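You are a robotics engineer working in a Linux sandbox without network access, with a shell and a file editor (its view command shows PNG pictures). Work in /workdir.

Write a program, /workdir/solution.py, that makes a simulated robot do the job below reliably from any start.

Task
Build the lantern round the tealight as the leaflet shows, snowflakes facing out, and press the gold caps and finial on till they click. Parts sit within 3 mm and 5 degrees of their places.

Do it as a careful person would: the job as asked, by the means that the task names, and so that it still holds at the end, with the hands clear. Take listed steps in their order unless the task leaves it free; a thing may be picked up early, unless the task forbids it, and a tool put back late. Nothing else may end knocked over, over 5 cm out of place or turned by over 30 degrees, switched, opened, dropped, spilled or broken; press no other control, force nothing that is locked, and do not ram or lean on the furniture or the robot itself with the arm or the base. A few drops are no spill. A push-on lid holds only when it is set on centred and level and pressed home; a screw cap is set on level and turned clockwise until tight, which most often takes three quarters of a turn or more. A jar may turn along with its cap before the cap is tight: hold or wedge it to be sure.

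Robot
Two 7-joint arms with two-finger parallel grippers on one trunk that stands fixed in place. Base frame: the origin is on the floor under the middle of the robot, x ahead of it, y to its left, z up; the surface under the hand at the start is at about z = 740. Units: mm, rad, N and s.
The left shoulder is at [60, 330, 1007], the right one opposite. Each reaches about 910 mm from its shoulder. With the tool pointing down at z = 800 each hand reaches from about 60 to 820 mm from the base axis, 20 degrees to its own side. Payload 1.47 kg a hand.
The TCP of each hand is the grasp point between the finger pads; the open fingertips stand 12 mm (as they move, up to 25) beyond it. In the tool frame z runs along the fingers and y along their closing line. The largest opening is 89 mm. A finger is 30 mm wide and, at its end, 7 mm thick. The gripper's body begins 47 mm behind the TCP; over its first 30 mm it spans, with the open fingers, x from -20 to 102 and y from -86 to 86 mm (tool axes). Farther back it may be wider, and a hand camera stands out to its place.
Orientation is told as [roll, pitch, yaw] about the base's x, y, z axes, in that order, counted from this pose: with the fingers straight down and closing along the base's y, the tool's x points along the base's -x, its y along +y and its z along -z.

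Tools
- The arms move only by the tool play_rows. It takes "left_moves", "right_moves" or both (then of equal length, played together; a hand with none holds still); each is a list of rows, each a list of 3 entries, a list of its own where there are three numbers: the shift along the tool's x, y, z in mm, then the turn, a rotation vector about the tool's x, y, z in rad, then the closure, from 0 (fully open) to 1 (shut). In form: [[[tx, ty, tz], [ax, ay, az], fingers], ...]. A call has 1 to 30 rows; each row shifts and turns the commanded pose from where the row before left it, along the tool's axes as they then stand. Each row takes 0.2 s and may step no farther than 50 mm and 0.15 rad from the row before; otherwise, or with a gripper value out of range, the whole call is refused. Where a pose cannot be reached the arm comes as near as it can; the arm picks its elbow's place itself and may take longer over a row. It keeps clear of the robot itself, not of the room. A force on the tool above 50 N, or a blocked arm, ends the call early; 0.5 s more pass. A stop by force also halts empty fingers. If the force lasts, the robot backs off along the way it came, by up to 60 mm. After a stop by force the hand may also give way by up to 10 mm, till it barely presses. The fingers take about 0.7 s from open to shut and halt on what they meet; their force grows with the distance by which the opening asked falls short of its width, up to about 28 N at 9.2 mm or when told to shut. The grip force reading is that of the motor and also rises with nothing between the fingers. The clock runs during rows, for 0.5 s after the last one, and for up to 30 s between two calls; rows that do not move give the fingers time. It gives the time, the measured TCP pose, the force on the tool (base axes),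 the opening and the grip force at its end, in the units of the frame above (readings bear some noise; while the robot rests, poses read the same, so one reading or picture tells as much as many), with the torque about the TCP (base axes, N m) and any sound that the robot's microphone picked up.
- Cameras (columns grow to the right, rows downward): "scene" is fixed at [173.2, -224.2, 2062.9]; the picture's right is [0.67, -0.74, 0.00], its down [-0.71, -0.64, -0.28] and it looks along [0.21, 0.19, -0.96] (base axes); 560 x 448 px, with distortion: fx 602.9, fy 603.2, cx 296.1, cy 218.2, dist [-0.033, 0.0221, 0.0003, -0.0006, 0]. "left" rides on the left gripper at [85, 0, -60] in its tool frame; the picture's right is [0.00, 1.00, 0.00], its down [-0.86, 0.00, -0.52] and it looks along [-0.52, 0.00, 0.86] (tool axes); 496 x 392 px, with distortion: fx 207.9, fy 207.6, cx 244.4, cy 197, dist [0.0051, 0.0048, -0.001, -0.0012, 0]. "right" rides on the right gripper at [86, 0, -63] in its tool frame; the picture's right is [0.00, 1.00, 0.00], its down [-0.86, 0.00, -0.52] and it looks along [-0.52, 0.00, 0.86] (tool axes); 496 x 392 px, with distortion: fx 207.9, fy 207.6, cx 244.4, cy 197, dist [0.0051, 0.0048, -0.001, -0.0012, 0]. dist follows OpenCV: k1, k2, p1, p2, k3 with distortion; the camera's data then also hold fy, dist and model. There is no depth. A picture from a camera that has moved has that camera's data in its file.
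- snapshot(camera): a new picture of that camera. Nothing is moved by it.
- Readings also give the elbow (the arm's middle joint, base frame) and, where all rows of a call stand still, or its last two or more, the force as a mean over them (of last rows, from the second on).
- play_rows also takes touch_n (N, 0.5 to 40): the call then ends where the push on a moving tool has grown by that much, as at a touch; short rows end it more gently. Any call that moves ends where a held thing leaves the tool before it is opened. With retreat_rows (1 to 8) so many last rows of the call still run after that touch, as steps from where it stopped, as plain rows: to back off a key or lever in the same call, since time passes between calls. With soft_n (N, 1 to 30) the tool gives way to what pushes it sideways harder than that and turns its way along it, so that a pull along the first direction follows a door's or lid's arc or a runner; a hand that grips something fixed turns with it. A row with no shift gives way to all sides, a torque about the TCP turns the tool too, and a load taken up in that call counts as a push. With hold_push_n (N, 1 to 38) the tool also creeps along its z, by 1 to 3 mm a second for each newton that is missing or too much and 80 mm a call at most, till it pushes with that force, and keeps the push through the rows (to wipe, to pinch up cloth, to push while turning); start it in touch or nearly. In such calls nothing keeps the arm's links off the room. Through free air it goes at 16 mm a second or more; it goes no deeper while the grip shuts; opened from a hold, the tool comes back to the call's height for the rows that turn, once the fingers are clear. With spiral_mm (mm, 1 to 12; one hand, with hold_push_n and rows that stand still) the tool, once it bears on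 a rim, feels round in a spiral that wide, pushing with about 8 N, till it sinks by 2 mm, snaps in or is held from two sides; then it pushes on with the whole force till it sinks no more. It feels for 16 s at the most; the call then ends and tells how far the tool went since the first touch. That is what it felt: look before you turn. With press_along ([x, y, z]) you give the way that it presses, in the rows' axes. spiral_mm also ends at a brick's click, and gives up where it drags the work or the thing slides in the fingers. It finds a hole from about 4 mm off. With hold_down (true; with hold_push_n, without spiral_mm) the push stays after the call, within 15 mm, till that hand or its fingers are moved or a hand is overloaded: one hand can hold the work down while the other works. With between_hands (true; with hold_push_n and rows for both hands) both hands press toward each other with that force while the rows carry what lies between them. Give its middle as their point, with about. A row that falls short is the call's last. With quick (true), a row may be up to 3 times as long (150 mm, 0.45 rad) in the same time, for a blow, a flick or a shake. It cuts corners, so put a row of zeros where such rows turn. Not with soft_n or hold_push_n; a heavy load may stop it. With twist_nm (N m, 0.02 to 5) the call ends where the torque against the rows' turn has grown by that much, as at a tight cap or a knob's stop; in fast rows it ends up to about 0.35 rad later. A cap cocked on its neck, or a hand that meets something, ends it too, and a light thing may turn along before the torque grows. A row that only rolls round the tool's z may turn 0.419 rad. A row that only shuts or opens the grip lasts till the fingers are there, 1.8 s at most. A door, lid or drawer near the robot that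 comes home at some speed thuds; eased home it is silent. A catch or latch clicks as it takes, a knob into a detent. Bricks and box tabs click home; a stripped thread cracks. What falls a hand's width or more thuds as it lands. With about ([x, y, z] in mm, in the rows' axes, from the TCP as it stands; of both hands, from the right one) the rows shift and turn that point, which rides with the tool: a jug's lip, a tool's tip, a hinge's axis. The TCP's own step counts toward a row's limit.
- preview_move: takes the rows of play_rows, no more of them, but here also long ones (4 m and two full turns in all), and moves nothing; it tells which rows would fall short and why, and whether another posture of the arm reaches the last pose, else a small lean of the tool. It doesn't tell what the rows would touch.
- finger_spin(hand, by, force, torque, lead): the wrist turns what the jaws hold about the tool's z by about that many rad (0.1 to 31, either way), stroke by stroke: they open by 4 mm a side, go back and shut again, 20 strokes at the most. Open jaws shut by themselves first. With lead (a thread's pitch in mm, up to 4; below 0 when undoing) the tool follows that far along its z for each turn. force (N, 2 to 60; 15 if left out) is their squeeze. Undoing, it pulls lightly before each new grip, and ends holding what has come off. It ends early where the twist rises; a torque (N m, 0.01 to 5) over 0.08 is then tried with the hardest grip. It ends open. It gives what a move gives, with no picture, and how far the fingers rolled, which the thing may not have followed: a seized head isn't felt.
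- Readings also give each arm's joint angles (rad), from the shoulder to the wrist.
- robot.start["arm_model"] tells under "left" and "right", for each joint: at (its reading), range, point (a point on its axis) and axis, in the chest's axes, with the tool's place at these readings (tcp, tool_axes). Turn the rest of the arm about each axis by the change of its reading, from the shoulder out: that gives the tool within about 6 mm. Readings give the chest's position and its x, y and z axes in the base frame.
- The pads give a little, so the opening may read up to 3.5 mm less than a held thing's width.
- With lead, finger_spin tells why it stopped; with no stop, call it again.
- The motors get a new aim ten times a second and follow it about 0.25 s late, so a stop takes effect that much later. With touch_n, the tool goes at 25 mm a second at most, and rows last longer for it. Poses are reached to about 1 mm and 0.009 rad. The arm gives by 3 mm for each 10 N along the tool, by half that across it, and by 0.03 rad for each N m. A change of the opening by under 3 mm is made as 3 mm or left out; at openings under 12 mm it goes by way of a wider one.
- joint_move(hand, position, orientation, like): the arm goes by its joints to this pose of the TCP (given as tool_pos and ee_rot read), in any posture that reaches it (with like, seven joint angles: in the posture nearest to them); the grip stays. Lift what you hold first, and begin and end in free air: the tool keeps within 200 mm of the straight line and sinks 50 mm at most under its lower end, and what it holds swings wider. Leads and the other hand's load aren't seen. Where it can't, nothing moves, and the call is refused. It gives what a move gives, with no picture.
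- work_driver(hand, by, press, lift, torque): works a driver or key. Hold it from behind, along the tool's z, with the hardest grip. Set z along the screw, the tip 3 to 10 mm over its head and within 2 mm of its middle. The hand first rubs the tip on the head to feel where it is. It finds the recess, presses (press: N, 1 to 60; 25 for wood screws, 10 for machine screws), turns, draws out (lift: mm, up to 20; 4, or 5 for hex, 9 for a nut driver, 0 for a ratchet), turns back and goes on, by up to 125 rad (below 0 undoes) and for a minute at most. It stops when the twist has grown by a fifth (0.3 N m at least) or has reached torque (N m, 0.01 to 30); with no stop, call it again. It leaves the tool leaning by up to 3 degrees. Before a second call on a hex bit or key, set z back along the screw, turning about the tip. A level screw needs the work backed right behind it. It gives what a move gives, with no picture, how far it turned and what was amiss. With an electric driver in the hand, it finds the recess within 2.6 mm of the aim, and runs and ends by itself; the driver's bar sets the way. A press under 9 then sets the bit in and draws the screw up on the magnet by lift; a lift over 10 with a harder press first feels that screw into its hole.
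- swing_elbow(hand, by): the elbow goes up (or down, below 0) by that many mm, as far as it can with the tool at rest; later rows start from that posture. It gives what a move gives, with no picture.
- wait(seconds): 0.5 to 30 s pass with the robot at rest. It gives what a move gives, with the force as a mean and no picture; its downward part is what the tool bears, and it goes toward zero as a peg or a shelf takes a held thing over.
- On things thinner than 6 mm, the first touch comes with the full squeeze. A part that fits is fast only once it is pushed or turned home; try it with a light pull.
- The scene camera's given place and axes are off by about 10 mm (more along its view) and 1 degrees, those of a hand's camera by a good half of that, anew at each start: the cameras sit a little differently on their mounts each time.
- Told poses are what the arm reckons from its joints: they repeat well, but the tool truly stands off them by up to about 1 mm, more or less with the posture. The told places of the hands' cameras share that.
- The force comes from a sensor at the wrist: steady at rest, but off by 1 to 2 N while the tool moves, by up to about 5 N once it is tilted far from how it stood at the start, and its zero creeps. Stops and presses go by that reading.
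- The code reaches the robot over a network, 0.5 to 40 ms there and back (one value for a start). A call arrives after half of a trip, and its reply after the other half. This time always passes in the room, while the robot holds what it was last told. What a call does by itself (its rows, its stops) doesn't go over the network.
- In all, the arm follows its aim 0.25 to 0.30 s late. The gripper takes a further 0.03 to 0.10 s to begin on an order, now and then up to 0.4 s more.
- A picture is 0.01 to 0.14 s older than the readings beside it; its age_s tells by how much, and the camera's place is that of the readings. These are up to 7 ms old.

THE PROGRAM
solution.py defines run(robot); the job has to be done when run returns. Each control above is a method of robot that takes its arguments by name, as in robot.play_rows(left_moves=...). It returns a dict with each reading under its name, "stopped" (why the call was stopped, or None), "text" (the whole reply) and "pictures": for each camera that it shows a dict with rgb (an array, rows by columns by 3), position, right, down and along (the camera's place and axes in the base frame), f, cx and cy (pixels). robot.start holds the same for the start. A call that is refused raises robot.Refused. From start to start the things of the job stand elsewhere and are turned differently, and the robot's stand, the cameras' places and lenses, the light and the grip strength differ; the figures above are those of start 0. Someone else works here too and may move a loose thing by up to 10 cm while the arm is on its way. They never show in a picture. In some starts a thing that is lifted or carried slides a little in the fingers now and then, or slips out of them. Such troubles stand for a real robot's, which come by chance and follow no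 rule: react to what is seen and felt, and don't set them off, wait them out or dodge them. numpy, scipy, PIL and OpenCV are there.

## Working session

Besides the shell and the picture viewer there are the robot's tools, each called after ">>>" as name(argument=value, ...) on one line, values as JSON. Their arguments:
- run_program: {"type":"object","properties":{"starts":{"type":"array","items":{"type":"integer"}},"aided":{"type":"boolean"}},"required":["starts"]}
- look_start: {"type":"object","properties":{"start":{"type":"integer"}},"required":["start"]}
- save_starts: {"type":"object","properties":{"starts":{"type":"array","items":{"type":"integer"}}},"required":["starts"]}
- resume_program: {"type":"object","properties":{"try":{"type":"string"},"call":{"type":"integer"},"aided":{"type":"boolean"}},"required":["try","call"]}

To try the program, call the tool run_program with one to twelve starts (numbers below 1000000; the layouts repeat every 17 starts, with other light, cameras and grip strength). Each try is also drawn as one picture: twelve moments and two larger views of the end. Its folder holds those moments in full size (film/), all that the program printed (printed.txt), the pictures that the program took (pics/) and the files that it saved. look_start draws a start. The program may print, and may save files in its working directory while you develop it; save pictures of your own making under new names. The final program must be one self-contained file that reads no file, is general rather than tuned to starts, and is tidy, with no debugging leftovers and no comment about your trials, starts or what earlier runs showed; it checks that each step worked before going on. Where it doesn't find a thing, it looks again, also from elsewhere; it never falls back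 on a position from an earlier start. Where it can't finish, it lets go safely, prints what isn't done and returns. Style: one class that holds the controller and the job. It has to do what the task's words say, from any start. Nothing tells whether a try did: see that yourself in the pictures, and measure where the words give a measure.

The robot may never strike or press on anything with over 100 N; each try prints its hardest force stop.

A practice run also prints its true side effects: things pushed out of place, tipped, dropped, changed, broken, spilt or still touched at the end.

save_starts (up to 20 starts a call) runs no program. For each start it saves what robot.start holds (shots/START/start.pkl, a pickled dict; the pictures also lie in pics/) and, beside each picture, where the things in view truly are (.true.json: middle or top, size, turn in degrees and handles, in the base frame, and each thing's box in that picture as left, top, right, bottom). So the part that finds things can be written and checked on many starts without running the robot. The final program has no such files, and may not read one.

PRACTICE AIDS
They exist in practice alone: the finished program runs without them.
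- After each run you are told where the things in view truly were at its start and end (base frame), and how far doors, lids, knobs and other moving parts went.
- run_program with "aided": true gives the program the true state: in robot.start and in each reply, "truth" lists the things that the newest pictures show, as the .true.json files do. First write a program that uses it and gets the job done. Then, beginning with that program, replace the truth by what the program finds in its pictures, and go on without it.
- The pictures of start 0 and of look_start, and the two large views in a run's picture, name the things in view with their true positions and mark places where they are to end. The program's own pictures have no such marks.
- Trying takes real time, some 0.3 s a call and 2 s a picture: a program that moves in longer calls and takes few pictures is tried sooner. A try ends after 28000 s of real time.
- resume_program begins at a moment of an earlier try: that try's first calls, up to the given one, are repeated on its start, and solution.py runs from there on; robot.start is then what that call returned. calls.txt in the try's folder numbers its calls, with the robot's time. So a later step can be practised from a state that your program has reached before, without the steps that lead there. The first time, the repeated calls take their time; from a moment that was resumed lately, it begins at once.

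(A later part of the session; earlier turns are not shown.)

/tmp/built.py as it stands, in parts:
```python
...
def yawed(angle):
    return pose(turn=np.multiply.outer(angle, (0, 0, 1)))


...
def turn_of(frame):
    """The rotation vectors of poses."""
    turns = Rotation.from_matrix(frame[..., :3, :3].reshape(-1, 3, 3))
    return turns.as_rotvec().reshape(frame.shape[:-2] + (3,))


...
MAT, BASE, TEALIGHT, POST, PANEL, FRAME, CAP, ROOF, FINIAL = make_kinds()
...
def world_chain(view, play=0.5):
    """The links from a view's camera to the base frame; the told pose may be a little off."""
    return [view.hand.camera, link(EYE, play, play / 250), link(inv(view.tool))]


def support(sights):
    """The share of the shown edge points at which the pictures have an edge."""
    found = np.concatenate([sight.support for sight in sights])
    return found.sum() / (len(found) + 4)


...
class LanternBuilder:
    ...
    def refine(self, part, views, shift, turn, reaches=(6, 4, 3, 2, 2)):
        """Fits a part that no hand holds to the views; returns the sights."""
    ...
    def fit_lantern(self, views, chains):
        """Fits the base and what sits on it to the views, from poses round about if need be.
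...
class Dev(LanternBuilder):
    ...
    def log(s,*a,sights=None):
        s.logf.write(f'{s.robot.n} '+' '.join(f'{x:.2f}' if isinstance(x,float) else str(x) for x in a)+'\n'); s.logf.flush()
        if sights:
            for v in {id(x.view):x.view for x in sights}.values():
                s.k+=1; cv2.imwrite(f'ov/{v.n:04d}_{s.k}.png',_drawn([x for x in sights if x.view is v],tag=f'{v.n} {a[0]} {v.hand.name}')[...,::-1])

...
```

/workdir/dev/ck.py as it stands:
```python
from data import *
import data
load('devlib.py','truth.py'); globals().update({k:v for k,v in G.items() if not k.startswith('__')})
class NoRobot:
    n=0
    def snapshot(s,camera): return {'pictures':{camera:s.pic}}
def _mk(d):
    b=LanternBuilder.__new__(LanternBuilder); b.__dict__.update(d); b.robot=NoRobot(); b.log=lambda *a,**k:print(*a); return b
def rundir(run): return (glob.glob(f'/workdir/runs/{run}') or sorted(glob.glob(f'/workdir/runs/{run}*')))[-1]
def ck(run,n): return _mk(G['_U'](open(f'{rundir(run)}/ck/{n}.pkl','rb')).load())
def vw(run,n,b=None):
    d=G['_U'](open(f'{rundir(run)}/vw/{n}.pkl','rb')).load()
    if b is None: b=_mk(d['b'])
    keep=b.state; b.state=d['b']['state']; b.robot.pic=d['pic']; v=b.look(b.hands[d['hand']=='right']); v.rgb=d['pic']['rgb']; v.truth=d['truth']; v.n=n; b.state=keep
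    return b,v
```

```bash
cd /workdir/dev && cat > yaw.py <<'E'
from ck import *
import sys,re
def stages(run):
    L=open(rundir(run)+'/log.txt').read().splitlines(); out=[]; last=None
    for i,l in enumerate(L):
        if '== CK' in l: last=l.split()[3]
        if ' at seat ' in l and last and last!='stock':
            n=int(l.split()[0])
            if int(L[[j for j in range(i) if '== CK' in L[j]][-1]].split()[0])>n-12 and (not out or out[-1][1]!=n): out.append((last,n))
    return out
for run in sys.argv[1:]:
    fs=sorted(int(f.split('/')[-1][:-4]) for f in glob.glob(rundir(run)+'/vw/*.pkl')); s=run[-2:]+' '
    for tag,n in stages(run):
        if tag=='tealight': continue
        nx=[f for f in fs if f<=n][-3:]; b,_=vw(run,nx[-1]); V=[vw(run,f,b)[1] for f in nx]; b.log=lambda *a,**k:0
        b.fit_lantern(V,[world_chain(v) for v in V]); ys=[]
        for p in sorted([p for p in b.parts if p.kind is POST],key=lambda p:tuple(p.seat[:2,3].round())):
            P=p.pose; best=[]
            for y in (-0.1,0,0.1):
                p.pose=P@yawed(y); S=b.refine(p,V,(0.6,0.6,0.5),(0.004,0.004,0.08),(3,2,2,2)); best.append((support(S),np.degrees(turn_of(inv(P)@p.pose)[2])))
            p.pose=P; ys.append('%+.0f'%max(best)[1])
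        s+=f' {tag[:4]}:'+','.join(ys)
    print(s)
E
python yaw.py 027_start34 027_start38 027_start39 027_start40 027_start41 027_start43 > /tmp/o1 & python yaw.py 027_start36 027_start37 027_start42 027_start44 027_start45; wait; cat /tmp/o1
```

```text
36  post:+0,+0,+0,+0 pane:+1,-0,+0,-1 crow:+2,-2,+0,+2 cap:+2,-2,+0,-2 roof:+1,-1,+1,-0 fini:+0,+6,-0,-1
37  post:+1,-0,-0,+0 pane:-5,+1,-0,-4 crow:+2,+1,-0,-4 cap:-0,+1,-0,-4 roof:+1,+1,-0,-4 fini:-7,-2,+0,-4
42  post:+0,-0,+0,-0 pane:-1,+1,-0,-0 crow:+1,+2,+1,+8 cap:-1,+1,-1,+4 roof:-1,+1,+0,-0 fini:-1,+1,+0,-0
44  post:+0,-1,+0,-0 pane:+0,-2,-5,+0 crow:+1,-2,-5,+0 cap:+0,-2,-5,+1 roof:+0,-2,+6,+2 fini:-1,-2,+6,+2
45  post:+0,-0,+0,+0 pane:-1,-1,-2,+1 crow:+1,-1,-3,+6 cap:+1,-0,-3,-0 roof:-1,-4,-2,+0 fini:-1,-1,-1,+0
34  post:+1,-0,+0,-0 pane:-1,+4,-2,-0 crow:-0,+5,-1,-2 cap:+0,-1,-2,-0
38  post:-0,+1,+1,+0 pane:-4,+1,+1,-0 crow:-6,+2,-3,+2 cap:-2,+2,+3,+0 roof:-3,+6,+2,-0 fini:-4,-8,+1,-0
39  post:+0,-1,-1,+0 pane:-1,+1,-4,+0 crow:+1,+2,-3,+6 cap:-2,-2,-3,+8 roof:-0,-0,-2,+0 fini:+1,+6,-3,+6
40  post:+1,+0,-0,-0 pane:-0,+0,+1,+7 crow:+5,+5,+1,+6 cap:-2,-5,+1,+6 roof:+1,-0,+1,+7 fini:-0,+0,-0,+6
41  post:+0,+0,+0,+0 pane:-3,+3,-0,-1 crow:+2,+1,-1,-0 cap:-5,+1,-3,-1 roof:-3,+7,-0,-1 fini:-3,+6,+0,-1
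43  post:+0,-0,-0,-0 pane:+1,+4,-1,-1 crow:-1,-0,-1,-0 cap:-0,-1,-2,+1 roof:+2,-2,-2,-1 fini:+0,-1,-3,-1
```

```bash
cd /workdir && awk '$1>=415' runs/027_start34/log.txt | grep -v "at seat" | grep -v "identify.* 8[78][0-9]\.[0-9] *\]" | cut -c1-125 | head -48
```

```text
415 press 29 912.20 [-3.5  6.2 28.7] snap
416 press 1.50 912.00 [-0.3  0.9  1.5] None
417 == CK cap t788 real1102
417 choice cap right 3.78 [ 409.2 -352.7  747.8] z [-0.1  0.  -1. ] 
420 sight cap right 0.78 54 2.11 0.00
422 sight cap right 0.64 52 0.26 0.00
423 width 16.00
427 TROUBLE the cap slipped out of the fingers
435 identify [568.7 -70.6 890.7] cap0/72:0.14
442 identify [ 547.6 -227.6  754.7] cap91/-155:0.71 cap91/50:0.71 cap90/-18:0.69 cap90/180:0.68 cap90/35:0.68 cap90/-123:0.66
442 choice cap left 6.01 [ 698.4 -122.7  739.8] z [ 0.5  0.  -0.9] 
446 sight cap left 0.23 56 2.17 0.00
446 TROUBLE the cap was not where it had been seen
462 identify [ 718.6 -122.   748. ] cap1/121:0.82 cap180/103:0.72 cap91/-72:0.70 cap91/-71:0.68 cap90/17:0.68 cap90/110:0.67 
462 choice cap right 6.69 [ 718.6 -122.1  740. ] z [ 0. -0. -1.] 
465 sight cap right 0.85 55 0.09 0.00
467 sight cap right 0.88 53 0.29 0.00
468 width 16.00
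471 lantern 0.73 [ 0.7 -0.1  1.1] -9
471 measure 1 0.80 0.80  grip [0.2 0.3] -1
477 entered [-0.1  0.2 -6.9] [-1.  -0.7  1.1]
478 press 8 904.20 [-2.9 -2.1  8.6] None
479 press 15 903.90 [-4.7 -3.6 15.6] None
480 press 1.50 903.90 [-0.9 -0.3  1.5] None
482 press home right 0.36 [ 0. -0. -1.]
487 press 15 912.90 [-4.4 -3.3 15.7] None
488 press 22 912.20 [-4.9 -4.4 20.7] snap
489 press 1.50 912.70 [-1.  -0.1  1.2] None
490 == CK cap t928 real1287
490 choice cap right 8.41 [ 554.9 -224.2  754.9] z [ 0.  0. -1.] 
493 sight cap right 0.34 46 2.71 0.00
493 TROUBLE the cap was not where it had been seen
507 identify [ 548.5 -229.2  755.3] cap89/41:0.71 cap90/-144:0.69 cap1/-72:0.68 cap90/178:0.68 cap90/-33:0.68 cap91/-20:0.66 
507 choice cap left 10.49 [ 348.3 -115.2  747.1] z [-0.1  0.1 -1. ] detour
510 sight cap left 0.72 61 1.24 0.03
512 sight cap left 0.39 62 0.72 0.00
513 width 16.00
516 lantern 0.63 [-0.2  0.3  1. ] 3
516 measure 1 0.70 0.70  grip [ 0.4 -0.5] 1
519 entered [-0.1 -0.3 -6.7] [ 1.   1.3 -0.9]
520 press 8 890.30 [-0.6  4.1  7.8] None
521 press 15 889.10 [-1.8  5.8 13.8] snap
522 press 1.50 889.30 [0.6 2.1 2. ] None
524 == CK cap t1000 real1392
524 choice cap right 34.74 [ 542.5 -234.4  755.2] z [-0.4 -0.3 -0.9] detour
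527 sight cap right 0.41 40 1.68 0.00
527 TROUBLE the cap was not where it had been seen
542 identify [ 547.2 -228.4  755.2] cap91/-16:0.72 cap90/-149:0.71 cap90/-120:0.71 cap91/52:0.71 cap89/164:0.69 cap89/-33:0.6
```

```bash
cd /workdir && wc -l src/*.py && cat src/00_head.py src/10_geometry.py src/30_arm.py src/40_shapes.py
```

```text
    37 src/00_head.py
   140 src/10_geometry.py
    98 src/30_arm.py
   219 src/40_shapes.py
   296 src/50_vision.py
   240 src/60_control.py
    75 src/70_seeing.py
   319 src/75_finding.py
   163 src/80_planning.py
   489 src/85_skills.py
     3 src/99_run.py
  2079 total
"""Builds the snowflake lantern round its tealight with two arms.

Lengths are in mm, angles in rad and forces in N. A pose is a 4 x 4 matrix, and
so is a box: its columns are its three half edges and its middle.
"""
from contextlib import suppress
from itertools import product
from types import SimpleNamespace as Record

import cv2
import numpy as np
from numpy.linalg import inv, norm
from scipy.ndimage import gaussian_filter, gaussian_filter1d
from scipy.sparse.csgraph import dijkstra
from scipy.spatial import ConvexHull
from scipy.spatial.transform import Rotation

TABLE_HEIGHT = 740.0
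MAT_THICKNESS = 8.0
MAT_HALF = (170.0, 340.0)
LEAFLET_LEAN = 0.52
ELBOW_ROOM = 720.0                          # how far to either side the arms may go
FAR = 690.0                                 # a base beyond this has its far wall barely in reach
WIDEST = 88.8                               # opening of a gripper
SPARE = 14.0                                # how much wider than a part the fingers come in
BACK = 50.0                                 # how far they come in along a straight line
LIFT = 30.0                                 # how far a part is first lifted straight up
HOVER = 18.0                                # how far over its entry a part is looked at
CELL = 2.5                                  # grid of the colour maps
HIDDEN, OTHER, BLUE, WOOD, GOLD, GREEN, GREY, LIGHT = range(8)
EYE = np.eye(4)
DOWN = np.diag([-1.0, 1.0, -1.0, 1.0])      # the tool at roll, pitch and yaw of zero


class Trouble(Exception):
    """A step did not work out."""


# ---------------------------------------------------------------- geometry

def pose(place=(0, 0, 0), turn=(0, 0, 0)):
    """Poses from places and rotation vectors."""
    place, turn = np.broadcast_arrays(np.asarray(place, float), np.asarray(turn, float))
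    result = np.tile(EYE, place.shape[:-1] + (1, 1))
    turns = Rotation.from_rotvec(turn.reshape(-1, 3).copy()).as_matrix()
    result[..., :3, :3] = turns.reshape(place.shape + (3,))
    result[..., :3, 3] = place
    return result


def up(height):
    return pose(np.multiply.outer(height, (0, 0, 1)))


def yawed(angle):
    return pose(turn=np.multiply.outer(angle, (0, 0, 1)))


def pitched(angle):
    return pose(turn=np.multiply.outer(angle, (0, 1, 0)))


def round_about(count):
    """That many even turns about z."""
    return yawed(np.arange(count) * 2 * np.pi / count)


def turn_of(frame):
    """The rotation vectors of poses."""
    turns = Rotation.from_matrix(frame[..., :3, :3].reshape(-1, 3, 3))
    return turns.as_rotvec().reshape(frame.shape[:-2] + (3,))


def apply(frame, points):
    return points @ frame[:3, :3].T + frame[:3, 3]


def unit(vectors):
    return vectors / np.maximum(norm(vectors, axis=-1, keepdims=True), 1e-9)


def apart(first, second):
    """Distance and angle between poses."""
    step = inv(first) @ second
    return norm(step[..., :3, 3], axis=-1), norm(turn_of(step), axis=-1)


def between(first, second, count):
    """Poses in that many even steps from the first (left out) to the second."""
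    step = inv(first) @ second
    shares = np.arange(1, count + 1)[:, None] / count
    return first @ pose(shares * step[:3, 3], shares * turn_of(step))


def box(x, y, z, margin=0.0):
    """A box from its span along each axis; a lone number is half a span about zero."""
    spans = np.array([(-s, s) if np.isscalar(s) else sorted(s) for s in (x, y, z)], float)
    result = np.diag([*((spans[:, 1] - spans[:, 0]) / 2 + margin), 1.0])
    result[:3, 3] = spans.mean(1)
    return result


def grown(boxes, margin):
    result = np.array(boxes, float)
    result[..., :3, :3] *= 1 + margin / norm(result[..., :3, :3], axis=-2, keepdims=True)
    return result


def beam(start, end, half):
    """Boxes of square section between points."""
    along = (end - start) / 2
    side = unit(np.cross(along, (0.31, 0.93, 0.2)))
    result = np.tile(EYE, along.shape[:-1] + (1, 1))
    columns = half * side, half * unit(np.cross(along, side)), along, start + along
    result[..., :3, :] = np.stack(columns, -1)
    return result


def box_gaps(first, second, enough):
    """Gaps between pairs of boxes along their best separating axes, exact up to what is enough."""
    edges = np.concatenate([first[:, :3, :3], second[:, :3, :3]], 2)
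    span = np.concatenate([edges, (first - second)[:, :3, 3:]], 2)

    def widest(axes, pairs):
        lengths = np.sqrt((axes * axes) @ np.ones(3))
        return ((abs(axes @ span[pairs]) @ (-1, -1, -1, -1, -1, -1, 1.0) - 1e-6) / (lengths + 1e-9)).max(1)

    edges = edges.swapaxes(1, 2)
    gaps = widest(edges, slice(None))
    near = np.flatnonzero(gaps < enough)
    crossed = np.cross(edges[near, :3, None], edges[near, None, 3:]).reshape(-1, 9, 3)
    gaps[near] = np.maximum(gaps[near], widest(crossed, near))
    return gaps


def clearance(moving, fixed, enough=15.0):
    """For each set of moving boxes, its least gap to the fixed ones (or to a set of its own)."""
    result = np.full(len(moving), float(enough))
    fixed = np.broadcast_to(fixed, (len(moving),) + fixed.shape[-3:])
    for at in range(0, len(moving), 200):
        a, b = moving[at:at + 200], fixed[at:at + 200]
        close = True
        for axis in range(3):
            reach_a, reach_b = (abs(boxes[..., axis, :3]).sum(-1) for boxes in (a, b))
            close &= (abs(a[:, :, None, axis, 3] - b[:, None, :, axis, 3])
                      < reach_a[:, :, None] + reach_b[:, None] + enough)
        n, i, j = np.nonzero(close)
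        np.minimum.at(result, at + n, box_gaps(a[n, i], b[n, j], enough))
    return result


def lowest(boxes):
    """The height of the lowest corner in each set of boxes."""
    return (boxes[..., 2, 3] - abs(boxes[..., 2, :3]).sum(-1)).min(-1)


def within(points, boxes):
    """Which points lie in any of the boxes."""
    return np.any([(abs(apply(inv(block), points)) < 1).all(-1) for block in boxes], 0)


def box_planes(boxes):
    """The outward face planes of boxes."""
    rows = inv(boxes)[:, :3]
    planes = np.concatenate([rows, -rows], 1) - (0, 0, 0, 1)
    return planes / norm(planes[..., :3], axis=-1, keepdims=True)


def blocked(points, eye, solids):
    """Which points lie in or behind any convex solid (given by its planes), seen from the eye."""
    near = solids[..., :3] @ points.T + solids[..., 3:] + 0.15
    far = (solids[..., :3] @ eye + solids[..., 3])[..., None] + 0.15
    crossing = near / np.where(abs(near - far) < 1e-9, 1e-9, near - far)
    enter = np.where(near > 0, np.where(far > 0, 2, crossing), 0).max(1)
    leave = np.where((near <= 0) & (far > 0), crossing, 1).min(1)
    return (enter < leave).any(0)


# ---------------------------------------------------------------- arm and gripper

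def fingertip(opening):
    """How far the fingertips stand beyond the TCP; they swing on links 55 mm long."""
    return np.sqrt(55.0 ** 2 - (opening / 2 - 8.9) ** 2) - 30.0


def finger_boxes(opening):
    tip, half = fingertip(opening), opening / 2
    knuckle_y = np.interp(opening, (0, 18, 38, WIDEST), (52, 60, 68, 86))
    knuckle_z = np.interp(opening, (0, 18, 38, WIDEST), (-40, -42, -48, -68))
    boxes = [box(8, knuckle_y, (-80, knuckle_z + 10), 2)]
    for side in (-1, 1):
        pad = side * half, side * (half + 7)
        boxes += [box(15, pad, (tip - 39, tip - 2)),
                  box(13, pad, (tip - 39, tip)),
                  box(11, (side * half, side * (half + 13)), (tip - 40, tip - 10)),
                  box(15, (side * half, side * (half + 19)), (-50, tip - 36)),
                  box(8, (side * half, side * (knuckle_y + half + 19) / 2),
                      (-60, (knuckle_z + tip - 20) / 2))]
    return np.array(boxes)


def hand_boxes(opening):
    """Fingers, body, camera and wrist in the tool frame, the larger pieces with a margin."""
    body = [box((-27, 33), 55, (-80, -47), 3), box((-33, 35), 55, (-120, -80), 3),
            box((-39, 38), 55, (-165, -120), 5), box((-59, -30), 19, (-123, -79), 5),
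            box((68, 113), 22, (-103, -55), 7), box((30, 105), 16, (-135, -85), 7),
            box(45, 45, (-295, -165), 8)]
    return np.concatenate([finger_boxes(opening), body])


def make_arm(model, start):
    """An arm's joints as twists in the base frame."""
    chest = pose(start["chest position"])
    chest[:3, :3] = np.transpose(start["chest axes"])
    points = apply(chest, np.array(model["point"], float))
    axes = unit(np.array(model["axis"], float) @ chest[:3, :3].T)
    twists = np.zeros((7, 4, 4))
    twists[:, :3, :3] = np.cross(axes[:, None], -np.eye(3))
    twists[:, :3, 3] = np.cross(points, axes)
    tool = pose(model["tcp"], Rotation.from_matrix(np.transpose(model["tool_axes"])).as_rotvec())
    low, high = np.transpose(model["range"])
< truncated lines 275-296 >
...an2(wrist[:, 1], wrist[:, 0]) - np.arctan2(seed[1], seed[0])
    joints[:, 0] = np.angle(np.exp(1j * bearing)) * arm.axes[0, 2]
    free, low = [0, 1, 3, 4, 5], np.maximum(arm.low + 0.1, (-9, -9, -9, 0.46, -9, -9, -9))
    missed = np.full(len(tools), np.inf)
    busy = np.flatnonzero(norm(wrist, axis=1) < 740)
    for _ in range(30):
        now, points, axes = forward(arm, joints[busy])
        goal, along = tools[busy], now[:, None, :3, 2]
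        error = np.c_[(goal - now)[:, :3, 3], 250 * (goal - now)[:, :3, 2]]
        slope = np.concatenate([np.cross(axes, now[:, None, :3, 3] - points),
                                250 * np.cross(axes, along)], 2)[:, free]
        missed[busy] = norm(error, axis=1)
        normal = slope @ slope.swapaxes(1, 2) + np.eye(5) * (4 + 20 * missed[busy, None, None])
        step = np.linalg.solve(normal, slope @ error[..., None])[..., 0]
        joints[busy[:, None], free] += np.clip(step, -0.5, 0.5)
        joints = np.clip(joints, low, arm.high - 0.1)
        busy = busy[missed[busy] > 0.02]
    rest = inv(forward(arm, joints)[0]) @ tools
    joints[:, 6] = np.arctan2(rest[:, 1, 0], rest[:, 0, 0]) * (arm.axes[6] @ arm.tool[:3, 2])
    strain = (np.maximum(0, 0.9 - joints[:, 3]) * 5 + np.maximum(0, 0.7 - joints[:, 5]) * 4
              + np.maximum(0, abs(joints[:, 6]) - 2.0) * 2
              + np.maximum(0, abs(joints[:, 4]) - 1.2) + np.maximum(0, joints[:, 3] - 2.6) * 4)
    fine = (missed < 0.3) & (joints[:, 5] > 0.25) & (abs(joints[:, 6]) < arm.high[6] - 0.35)
    return joints, np.where(fine, strain, np.inf)


def arm_boxes(arm, joints, carried):
    """Boxes of the links and of what the wrist carries, for rows of joint angles."""
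    tools, points, _ = forward(arm, joints)
    elbow, wrist = points[:, 3], points[:, 5]
    links = [beam(points[:, 1], elbow, 65), beam(elbow, wrist + 45 * unit(wrist - elbow), 58)]
    return np.concatenate([tools[:, None] @ carried, np.stack(links, 1)], 1)


# ---------------------------------------------------------------- the parts

def lathe(profile, sides=24, at=(0, 0)):
    """Corners of a round solid, or with four sides a square one, from (half width, z) pairs."""
    angles = (np.arange(sides) + 0.5) * 2 * np.pi / sides
    ring = np.c_[np.cos(angles), np.sin(angles)] / np.cos(np.pi / sides) ** (1 if sides == 4 else 0.7)
    return np.array([(*(half * spoke + at), z) for half, z in profile for spoke in ring])


def corners(block):
    return apply(block, np.array(list(product((-1.0, 1.0), repeat=3))))


def make_shape(solids, marks=(), spacing=4.0):
    """Points along the edges of convex solids, and along loops drawn on faces that look up."""
    edges, planes, faces = [], [], []
    for points in solids:
        hull = ConvexHull(points)
        planes.append(np.unique(hull.equations.round(5), axis=0))
        faces.append(np.concatenate([points[hull.simplices], hull.equations[:, None, :3]], 1))
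        for face, (ends, neighbours) in enumerate(zip(hull.simplices, hull.neighbors)):
            for corner, other in enumerate(neighbours):
                normals = hull.equations[[face, other], :3]
                if face < other and normals[0] @ normals[1] < 0.9999:
                    edges.append((*points[np.delete(ends, corner)], normals))
    for loop in marks:
        edges += [(a, b, np.array([(0, 0, 1.0), (0, 0, -1.0)]))
                  for a, b in zip(loop, np.roll(loop, 1, 0))]
    samples = []
    for a, b, normals in edges:
        count = max(1, round(norm(b - a) / spacing))
        samples += [(a + (b - a) * (i + 0.5) / count, unit(b - a), *normals) for i in range(count)]
    samples = np.array(samples)
    return Record(points=samples[:, 0], along=samples[:, 1], normals=samples[:, 2:], planes=planes,
                  crease=(samples[:, 2] * samples[:, 3]).sum(1) < 0.75, faces=np.concatenate(faces))


def surface(kind, count, chance):
    """Points spread over the outside of a part, and the normals there."""
    faces = kind.shape.faces
    areas = norm(np.cross(faces[:, 1] - faces[:, 0], faces[:, 2] - faces[:, 0]), axis=1)
    faces = chance.choice(faces, 10 * count, p=areas / areas.sum())
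    points, normals = (chance.dirichlet((1, 1, 1), len(faces))[..., None] * faces[:, :3]).sum(1), faces[:, 3]
    bare = within(points, grown(kind.boxes, 2))
    for planes in kind.shape.planes:
        bare &= ((points + 0.1 * normals) @ planes[:, :3].T + planes[:, 3] > 0).any(1)
    return points[bare][:count], normals[bare][:count]


def make_grasps(width, spots, tilts, depths, sideways=(0,), flips=(0,), extra=0.0, frame=EYE):
    """Tool poses in a part's frame that pinch a spot along y (the part's, or that of a frame in it).

    The tool leans by a tilt (degrees) from straight down; the spot lies a depth behind the
    fingertips and so far sideways on the pads.
    """
    grasps = []
    for spot, tilt, depth, side, flip in product(spots, tilts, depths, sideways, flips):
        tool = (frame @ pose(spot) @ pitched(np.radians(tilt)) @ DOWN
                @ yawed(flip * np.pi) @ pose((-side, 0, depth - fingertip(width))))
        cost = extra + abs(tilt) / 30 + abs(side) / 8 + abs(spot[0]) / 30 + (max(depths) - depth) ** 1.5 / 5
        grasps.append(Record(tool=tool, width=width, cost=cost))
    return grasps


def endwise(length, depths):
    """Grasps of a round part by its two ends."""
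    return make_grasps(length, [(0, 0, 0)], [0], depths, [0] + both(5, 10), (0, 1), 2,
                       up(length / 2) @ pose(turn=(np.pi / 2, 0, 0)))


def edgewise():
    """Grasps of a flat-lying panel by its long edges, from either face."""
    return [grasp for side, height in product(both(np.pi / 2), (50, 72))
            for grasp in make_grasps(80, [(0, 0, 0)], [0], [-1.5], (0,), (0, 1), 6 + abs(height - 50) / 10,
                                     up(height) @ pose(turn=(side, 0, 0)) @ yawed(np.pi / 2))]


def withdrawn(kind, tools, distance):
    """Tool poses that far out on the way to a part: straight above a small one, else back along the fingers."""
    return up(distance) @ tools if kind.radius < 30 else tools @ up(-distance)


def probes(colours, inside, outside=(), turns=1):
    """Points that show one of the colours if a part is there, and points that should not."""
    result = []
    for points, weight in ((inside, 1.0), (outside, -0.8)):
        points = [apply(turn, np.array(point, float)) for point in points for turn in round_about(turns)]
        result += [(colours, point, weight / len(points)) for point in points]
    return result


def either_way_up(height, turns):
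    """The symmetries of a part that looks the same upside down and after that many even turns."""
    return np.concatenate([round_about(turns), up(height) @ pitched(np.pi) @ round_about(turns)])


def lying(middle, height, tilt=90, headings=12):
    """Poses of a part on its side, with a point of its axis that high over the origin."""
    return up(height) @ round_about(headings) @ pitched(np.radians(tilt)) @ up(-middle)


def both(*sizes):
    return [sign * size for size in sizes for sign in (1, -1)]


def make_kinds():
    """The kit. A part's frame has its origin in the middle of its foot and z up.

    entry: how far above its seat a part first meets what guides it; play: how far it may
    be off to the side there.
    """
    rods = list(product((46, -46), repeat=2))
    anyhow = pose(turn=Rotation.create_group("I").as_rotvec())
    rib = np.vstack([lathe([(3.75, 6), (3.75, 94)], 4, (5.25, 5.25)), lathe([(3, 0), (3, 100)], 4, (6, 6))])
    face, beside = (list(product((-32, 0, 32), y, (24, 48, 80))) for y in ([0], [-14, 14]))
    mat = Record(name="mat", shape=make_shape([corners(box(*MAT_HALF, (0, MAT_THICKNESS)))], [], 15),
                 boxes=[box(*MAT_HALF, (0, MAT_THICKNESS))])
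    base = Record(
        name="base", colours=[WOOD], symmetry=round_about(4), rests=round_about(36)[:9],
        probes=probes([WOOD], [(54, 54, 16), (54, 0, 16), (34, 0, 16), (8, 8, 16)],
                      [(72, y, 16) for y in (-45, 0, 45)], 4),
        shape=make_shape([lathe([(61.5, 0), (61.5, 16)], 4)],
                         [lathe([(20, 22)]), lathe([(24, 22)])], 6),
        rods=make_shape([lathe([(2.5, 16), (2.5, 128), (1.3, 132)], 4, at) for at in rods], [], 4),
        boxes=[box(62, 62, (0, 16)), box(24, 24, (16, 22))]
        + [pose((x, y, 0)) @ box(2.5, 2.5, (16, 132)) for x, y in rods],
        grasps=make_grasps(5, [(x, 46, 112) for x in both(46)], [0] + both(15), [14], flips=(0, 1)))
    tealight = Record(
        name="tealight", colours=[LIGHT], symmetry=round_about(24), entry=6, play=0.9, seen=0.5, rests=EYE[None],
        probes=probes([LIGHT], [(13, 0, 16)], [(29, 0, 16)], 8) + probes([GOLD, WOOD], [(0, 0, 24)]),
        shape=make_shape([lathe([(19, 0), (19, 16)], 48)]),
        boxes=[box(19, 19, (0, 16)), box(4, 4, (16, 34))], lookalikes=pitched([0, np.pi / 2]),
        grasps=make_grasps(38, [(0, 0, 12.5)], [0] + both(8, 16), [4.5, 3], [0] + both(6))
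        + make_grasps(38, [(0, 0, 9)], both(30, 45, 60, 90, 120, 150) + [180], [7, 4], [0] + both(8), extra=3))
    post = Record(
        name="post", colours=[GREY, LIGHT], symmetry=either_way_up(100, 4), entry=116, play=1.5, seen=0.65, rests=round_about(12)[:3],
        probes=probes([GREY], [(5, 5, z) for z in (16, 48, 80)], [(20, 0, z) for z in (16, 48, 80)], 4),
        shape=make_shape([apply(turn, rib) for turn in round_about(4)] + [corners(box(4.5, 4.5, (0, 100)))],
                         [lathe([(2.9, z)], 4) for z in (0, 100)], 4),
        boxes=[box(9, 9, (0, 100))], stand=[box(2.5, 2.5, (0, 20))],
        lookalikes=round_about(16)[:4],
        grasps=make_grasps(18, [(0, 0, 86)], [0] + both(15, 30, 45), [14])
        + make_grasps(18, [(0, 0, 80)], both(60, 75, 90), [12, 6])
        + make_grasps(18, [(0, 0, z) for z in (12, 30, 55, 88)], both(45, 70, 90), [6], extra=2))
    panel = Record(
        name="panel", colours=[GREEN, GREY, LIGHT], symmetry=either_way_up(100, 1), entry=100, play=1.5, seen=0.6, rests=round_about(36)[:18],
        probes=probes([GREEN, GREY], face, beside) + probes([GREEN], face, beside),
        shape=make_shape([corners(box(40, 1, (0, 100)))], [], 5),
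        boxes=[box(40, 1, (0, 100))], stand=[box(30, 9.5, (0, 15))], lookalikes=pitched([0, np.pi / 2]), face=np.array(face, float),
        grasps=make_grasps(2, [(x, 0, 88) for x in [0] + both(14, 28)],
                           [0] + both(12, 24, 36, 48, 60, 75), [12], flips=(0, 1))
        + make_grasps(2, [(28, 0, z) for z in (12, 50, 88)], (60, 90, 120), [12], flips=(0, 1)) + edgewise())
    frame = Record(
        name="crown frame", colours=[WOOD], symmetry=either_way_up(6, 4), entry=16, play=1.8, seen=0.65, rests=up(8) @ round_about(36)[:9],
        probes=probes([WOOD], [(52, y, 6) for y in (-30, 0, 30)] + [(54, 54, 6), (39, 0, 6)],
                      [(20, 20, 6), (20, 0, 6), (68, 40, 6), (68, -40, 6)], 4),
        shape=make_shape([lathe([(59, 0), (59, 6)], 4)],
                         [lathe([(33, 6)], 4)] + [lathe([(3.3, 6)], 4, at) for at in rods], 6),
        boxes=round_about(4) @ box(59, (33, 59), (0, 6)), stand=round_about(4) @ box(50, (42, 50), (-8, 0)),
        lookalikes=round_about(24)[:6],
        grasps=make_grasps(26, [(0, 46, 3)], [0] + both(10), [8, 2.2, 1.2], flips=(0, 1)))
    cap = Record(
        name="cap", colours=[GOLD], symmetry=round_about(24), entry=10, play=2, seen=0.6,
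        rests=[EYE, up(16) @ pitched(np.pi), *lying(8, 8)],
        probes=probes([GOLD], [(3, 0, 4)], [(22, 0, 4)], 8),
        shape=make_shape([lathe([(8, 0), (8, 10), (5.4, 16)])], [lathe([(3.7, 0)], 12)], 2.5),
        boxes=[box(8, 8, (0, 16))], lookalikes=anyhow,
        grasps=make_grasps(16, [(0, 0, 8)], [0] + both(7, 15, 23, 30), [5.5, 3.5, 1.5], [0] + both(3, 5, 7, 9, 11))
        + make_grasps(16, [(0, 0, 8)], both(45, 60, 75, 90, 105, 120, 150) + [180], [5.5, 4, 1.5], [0] + both(5, 10))
        + make_grasps(16, [(0, 0, 10)], [0] + both(7), [1], [0] + both(5, 10), extra=8) + endwise(16, [5.5, 3, 1.5]),
        presses=make_grasps(0, [(0, 0, 16)], [0], [0]) + make_grasps(0, [(0, 0, 16)], [10, 20, 30], [0], [-11])
        + make_grasps(0, [(0, 0, 16)], [-10, -20, -30], [0], [11]))
    roof = Record(
        name="roof", colours=[GREEN], symmetry=round_about(4), entry=6, play=2, seen=0.55, rests=round_about(24)[:6],
        probes=probes([GREEN], [(31, 31, 8), (25, 0, 16), (5, 0, 40)],
                      [(46, 20, 8), (46, -20, 8), (32, 0, 40)], 4),
        shape=make_shape([lathe([(37, 6), (37, 8.5), (12, 30)], 4), lathe([(11, 30), (11, 46)]),
                          lathe([(30.5, 0), (32.5, 6)], 4)]),
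        boxes=[box(37, 37, (0, 12)), box(28, 28, (12, 20)), box(18, 18, (20, 28)),
               box(11, 11, (28, 46)), box(2.5, 2.5, (46, 53))], lookalikes=anyhow,
        grasps=make_grasps(22, [(0, 0, 39)], [0] + both(10, 20), [7, 4.5], [0] + both(6))
        + make_grasps(22, [(0, 0, 42)], both(45, 70), [5], [0] + both(8), extra=3)
        + make_grasps(74, [(0, 0, 7)], both(60, 90, 125) + [180], [9], extra=5))
    finial = Record(
        name="finial", colours=[GOLD], symmetry=round_about(24), entry=7, play=1.5, seen=0.5,
        rests=[EYE, *lying(11, 9.9), *lying(11, 9.5, 108)],
        shape=make_shape([lathe([(9.8, 0), (10.1, 9), (9.2, 15), (1.9, 28)])], [], 2.5),
        boxes=[box(10, 10, (0, 16)), box(6, 6, (16, 28))], lookalikes=anyhow,
        grasps=make_grasps(20, [(0, 0, 9)], [0] + both(15, 30, 45, 60, 70, 80, 90, 100, 110, 125), [7, 5, 2.5],
                           [0] + both(5, 9)) + endwise(28, [5.5, 3.5]),
        presses=make_grasps(0, [(0, 0, 28)], [0] + both(6, 12, 18, 25), [0]))
    kinds = mat, base, tealight, post, panel, frame, cap, roof, finial
    for kind in kinds:
        kind.boxes = np.array(kind.boxes)
        kind.middle = (kind.shape.points.min(0) + kind.shape.points.max(0)) / 2
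        kind.radius = norm(kind.shape.points - kind.middle, axis=1).max()
    for kind in kinds[1:]:
        kind.grasps = [grasp for grasp in kind.grasps if clearance(
            (grasp.tool @ hand_boxes(grasp.width + 3))[None], kind.boxes, 1)[0] > 0.5]
        kind.tools = np.array([grasp.tool for grasp in kind.grasps])
        kind.costs = np.array([grasp.cost for grasp in kind.grasps])
        kind.widths = np.array([grasp.width for grasp in kind.grasps])
    return kinds


MAT, BASE, TEALIGHT, POST, PANEL, FRAME, CAP, ROOF, FINIAL = make_kinds()

# The leaflet's steps: a kind of part and its seats in the base's frame.
STEPS = [(TEALIGHT, [up(16)]),
         (POST, round_about(4) @ pose((46, 46, 16))),
         (PANEL, round_about(4) @ pose((0, 46, 16))),
         (FRAME, [up(116)]),
         (CAP, round_about(4) @ pose((46, 46, 122))),
         (ROOF, [up(116)]),
         (FINIAL, [up(162)])]
SEATS = {kind.name: seats for kind, seats in STEPS}
PASSABLE = POST, PANEL, ROOF                # large enough to go from hand to hand
```

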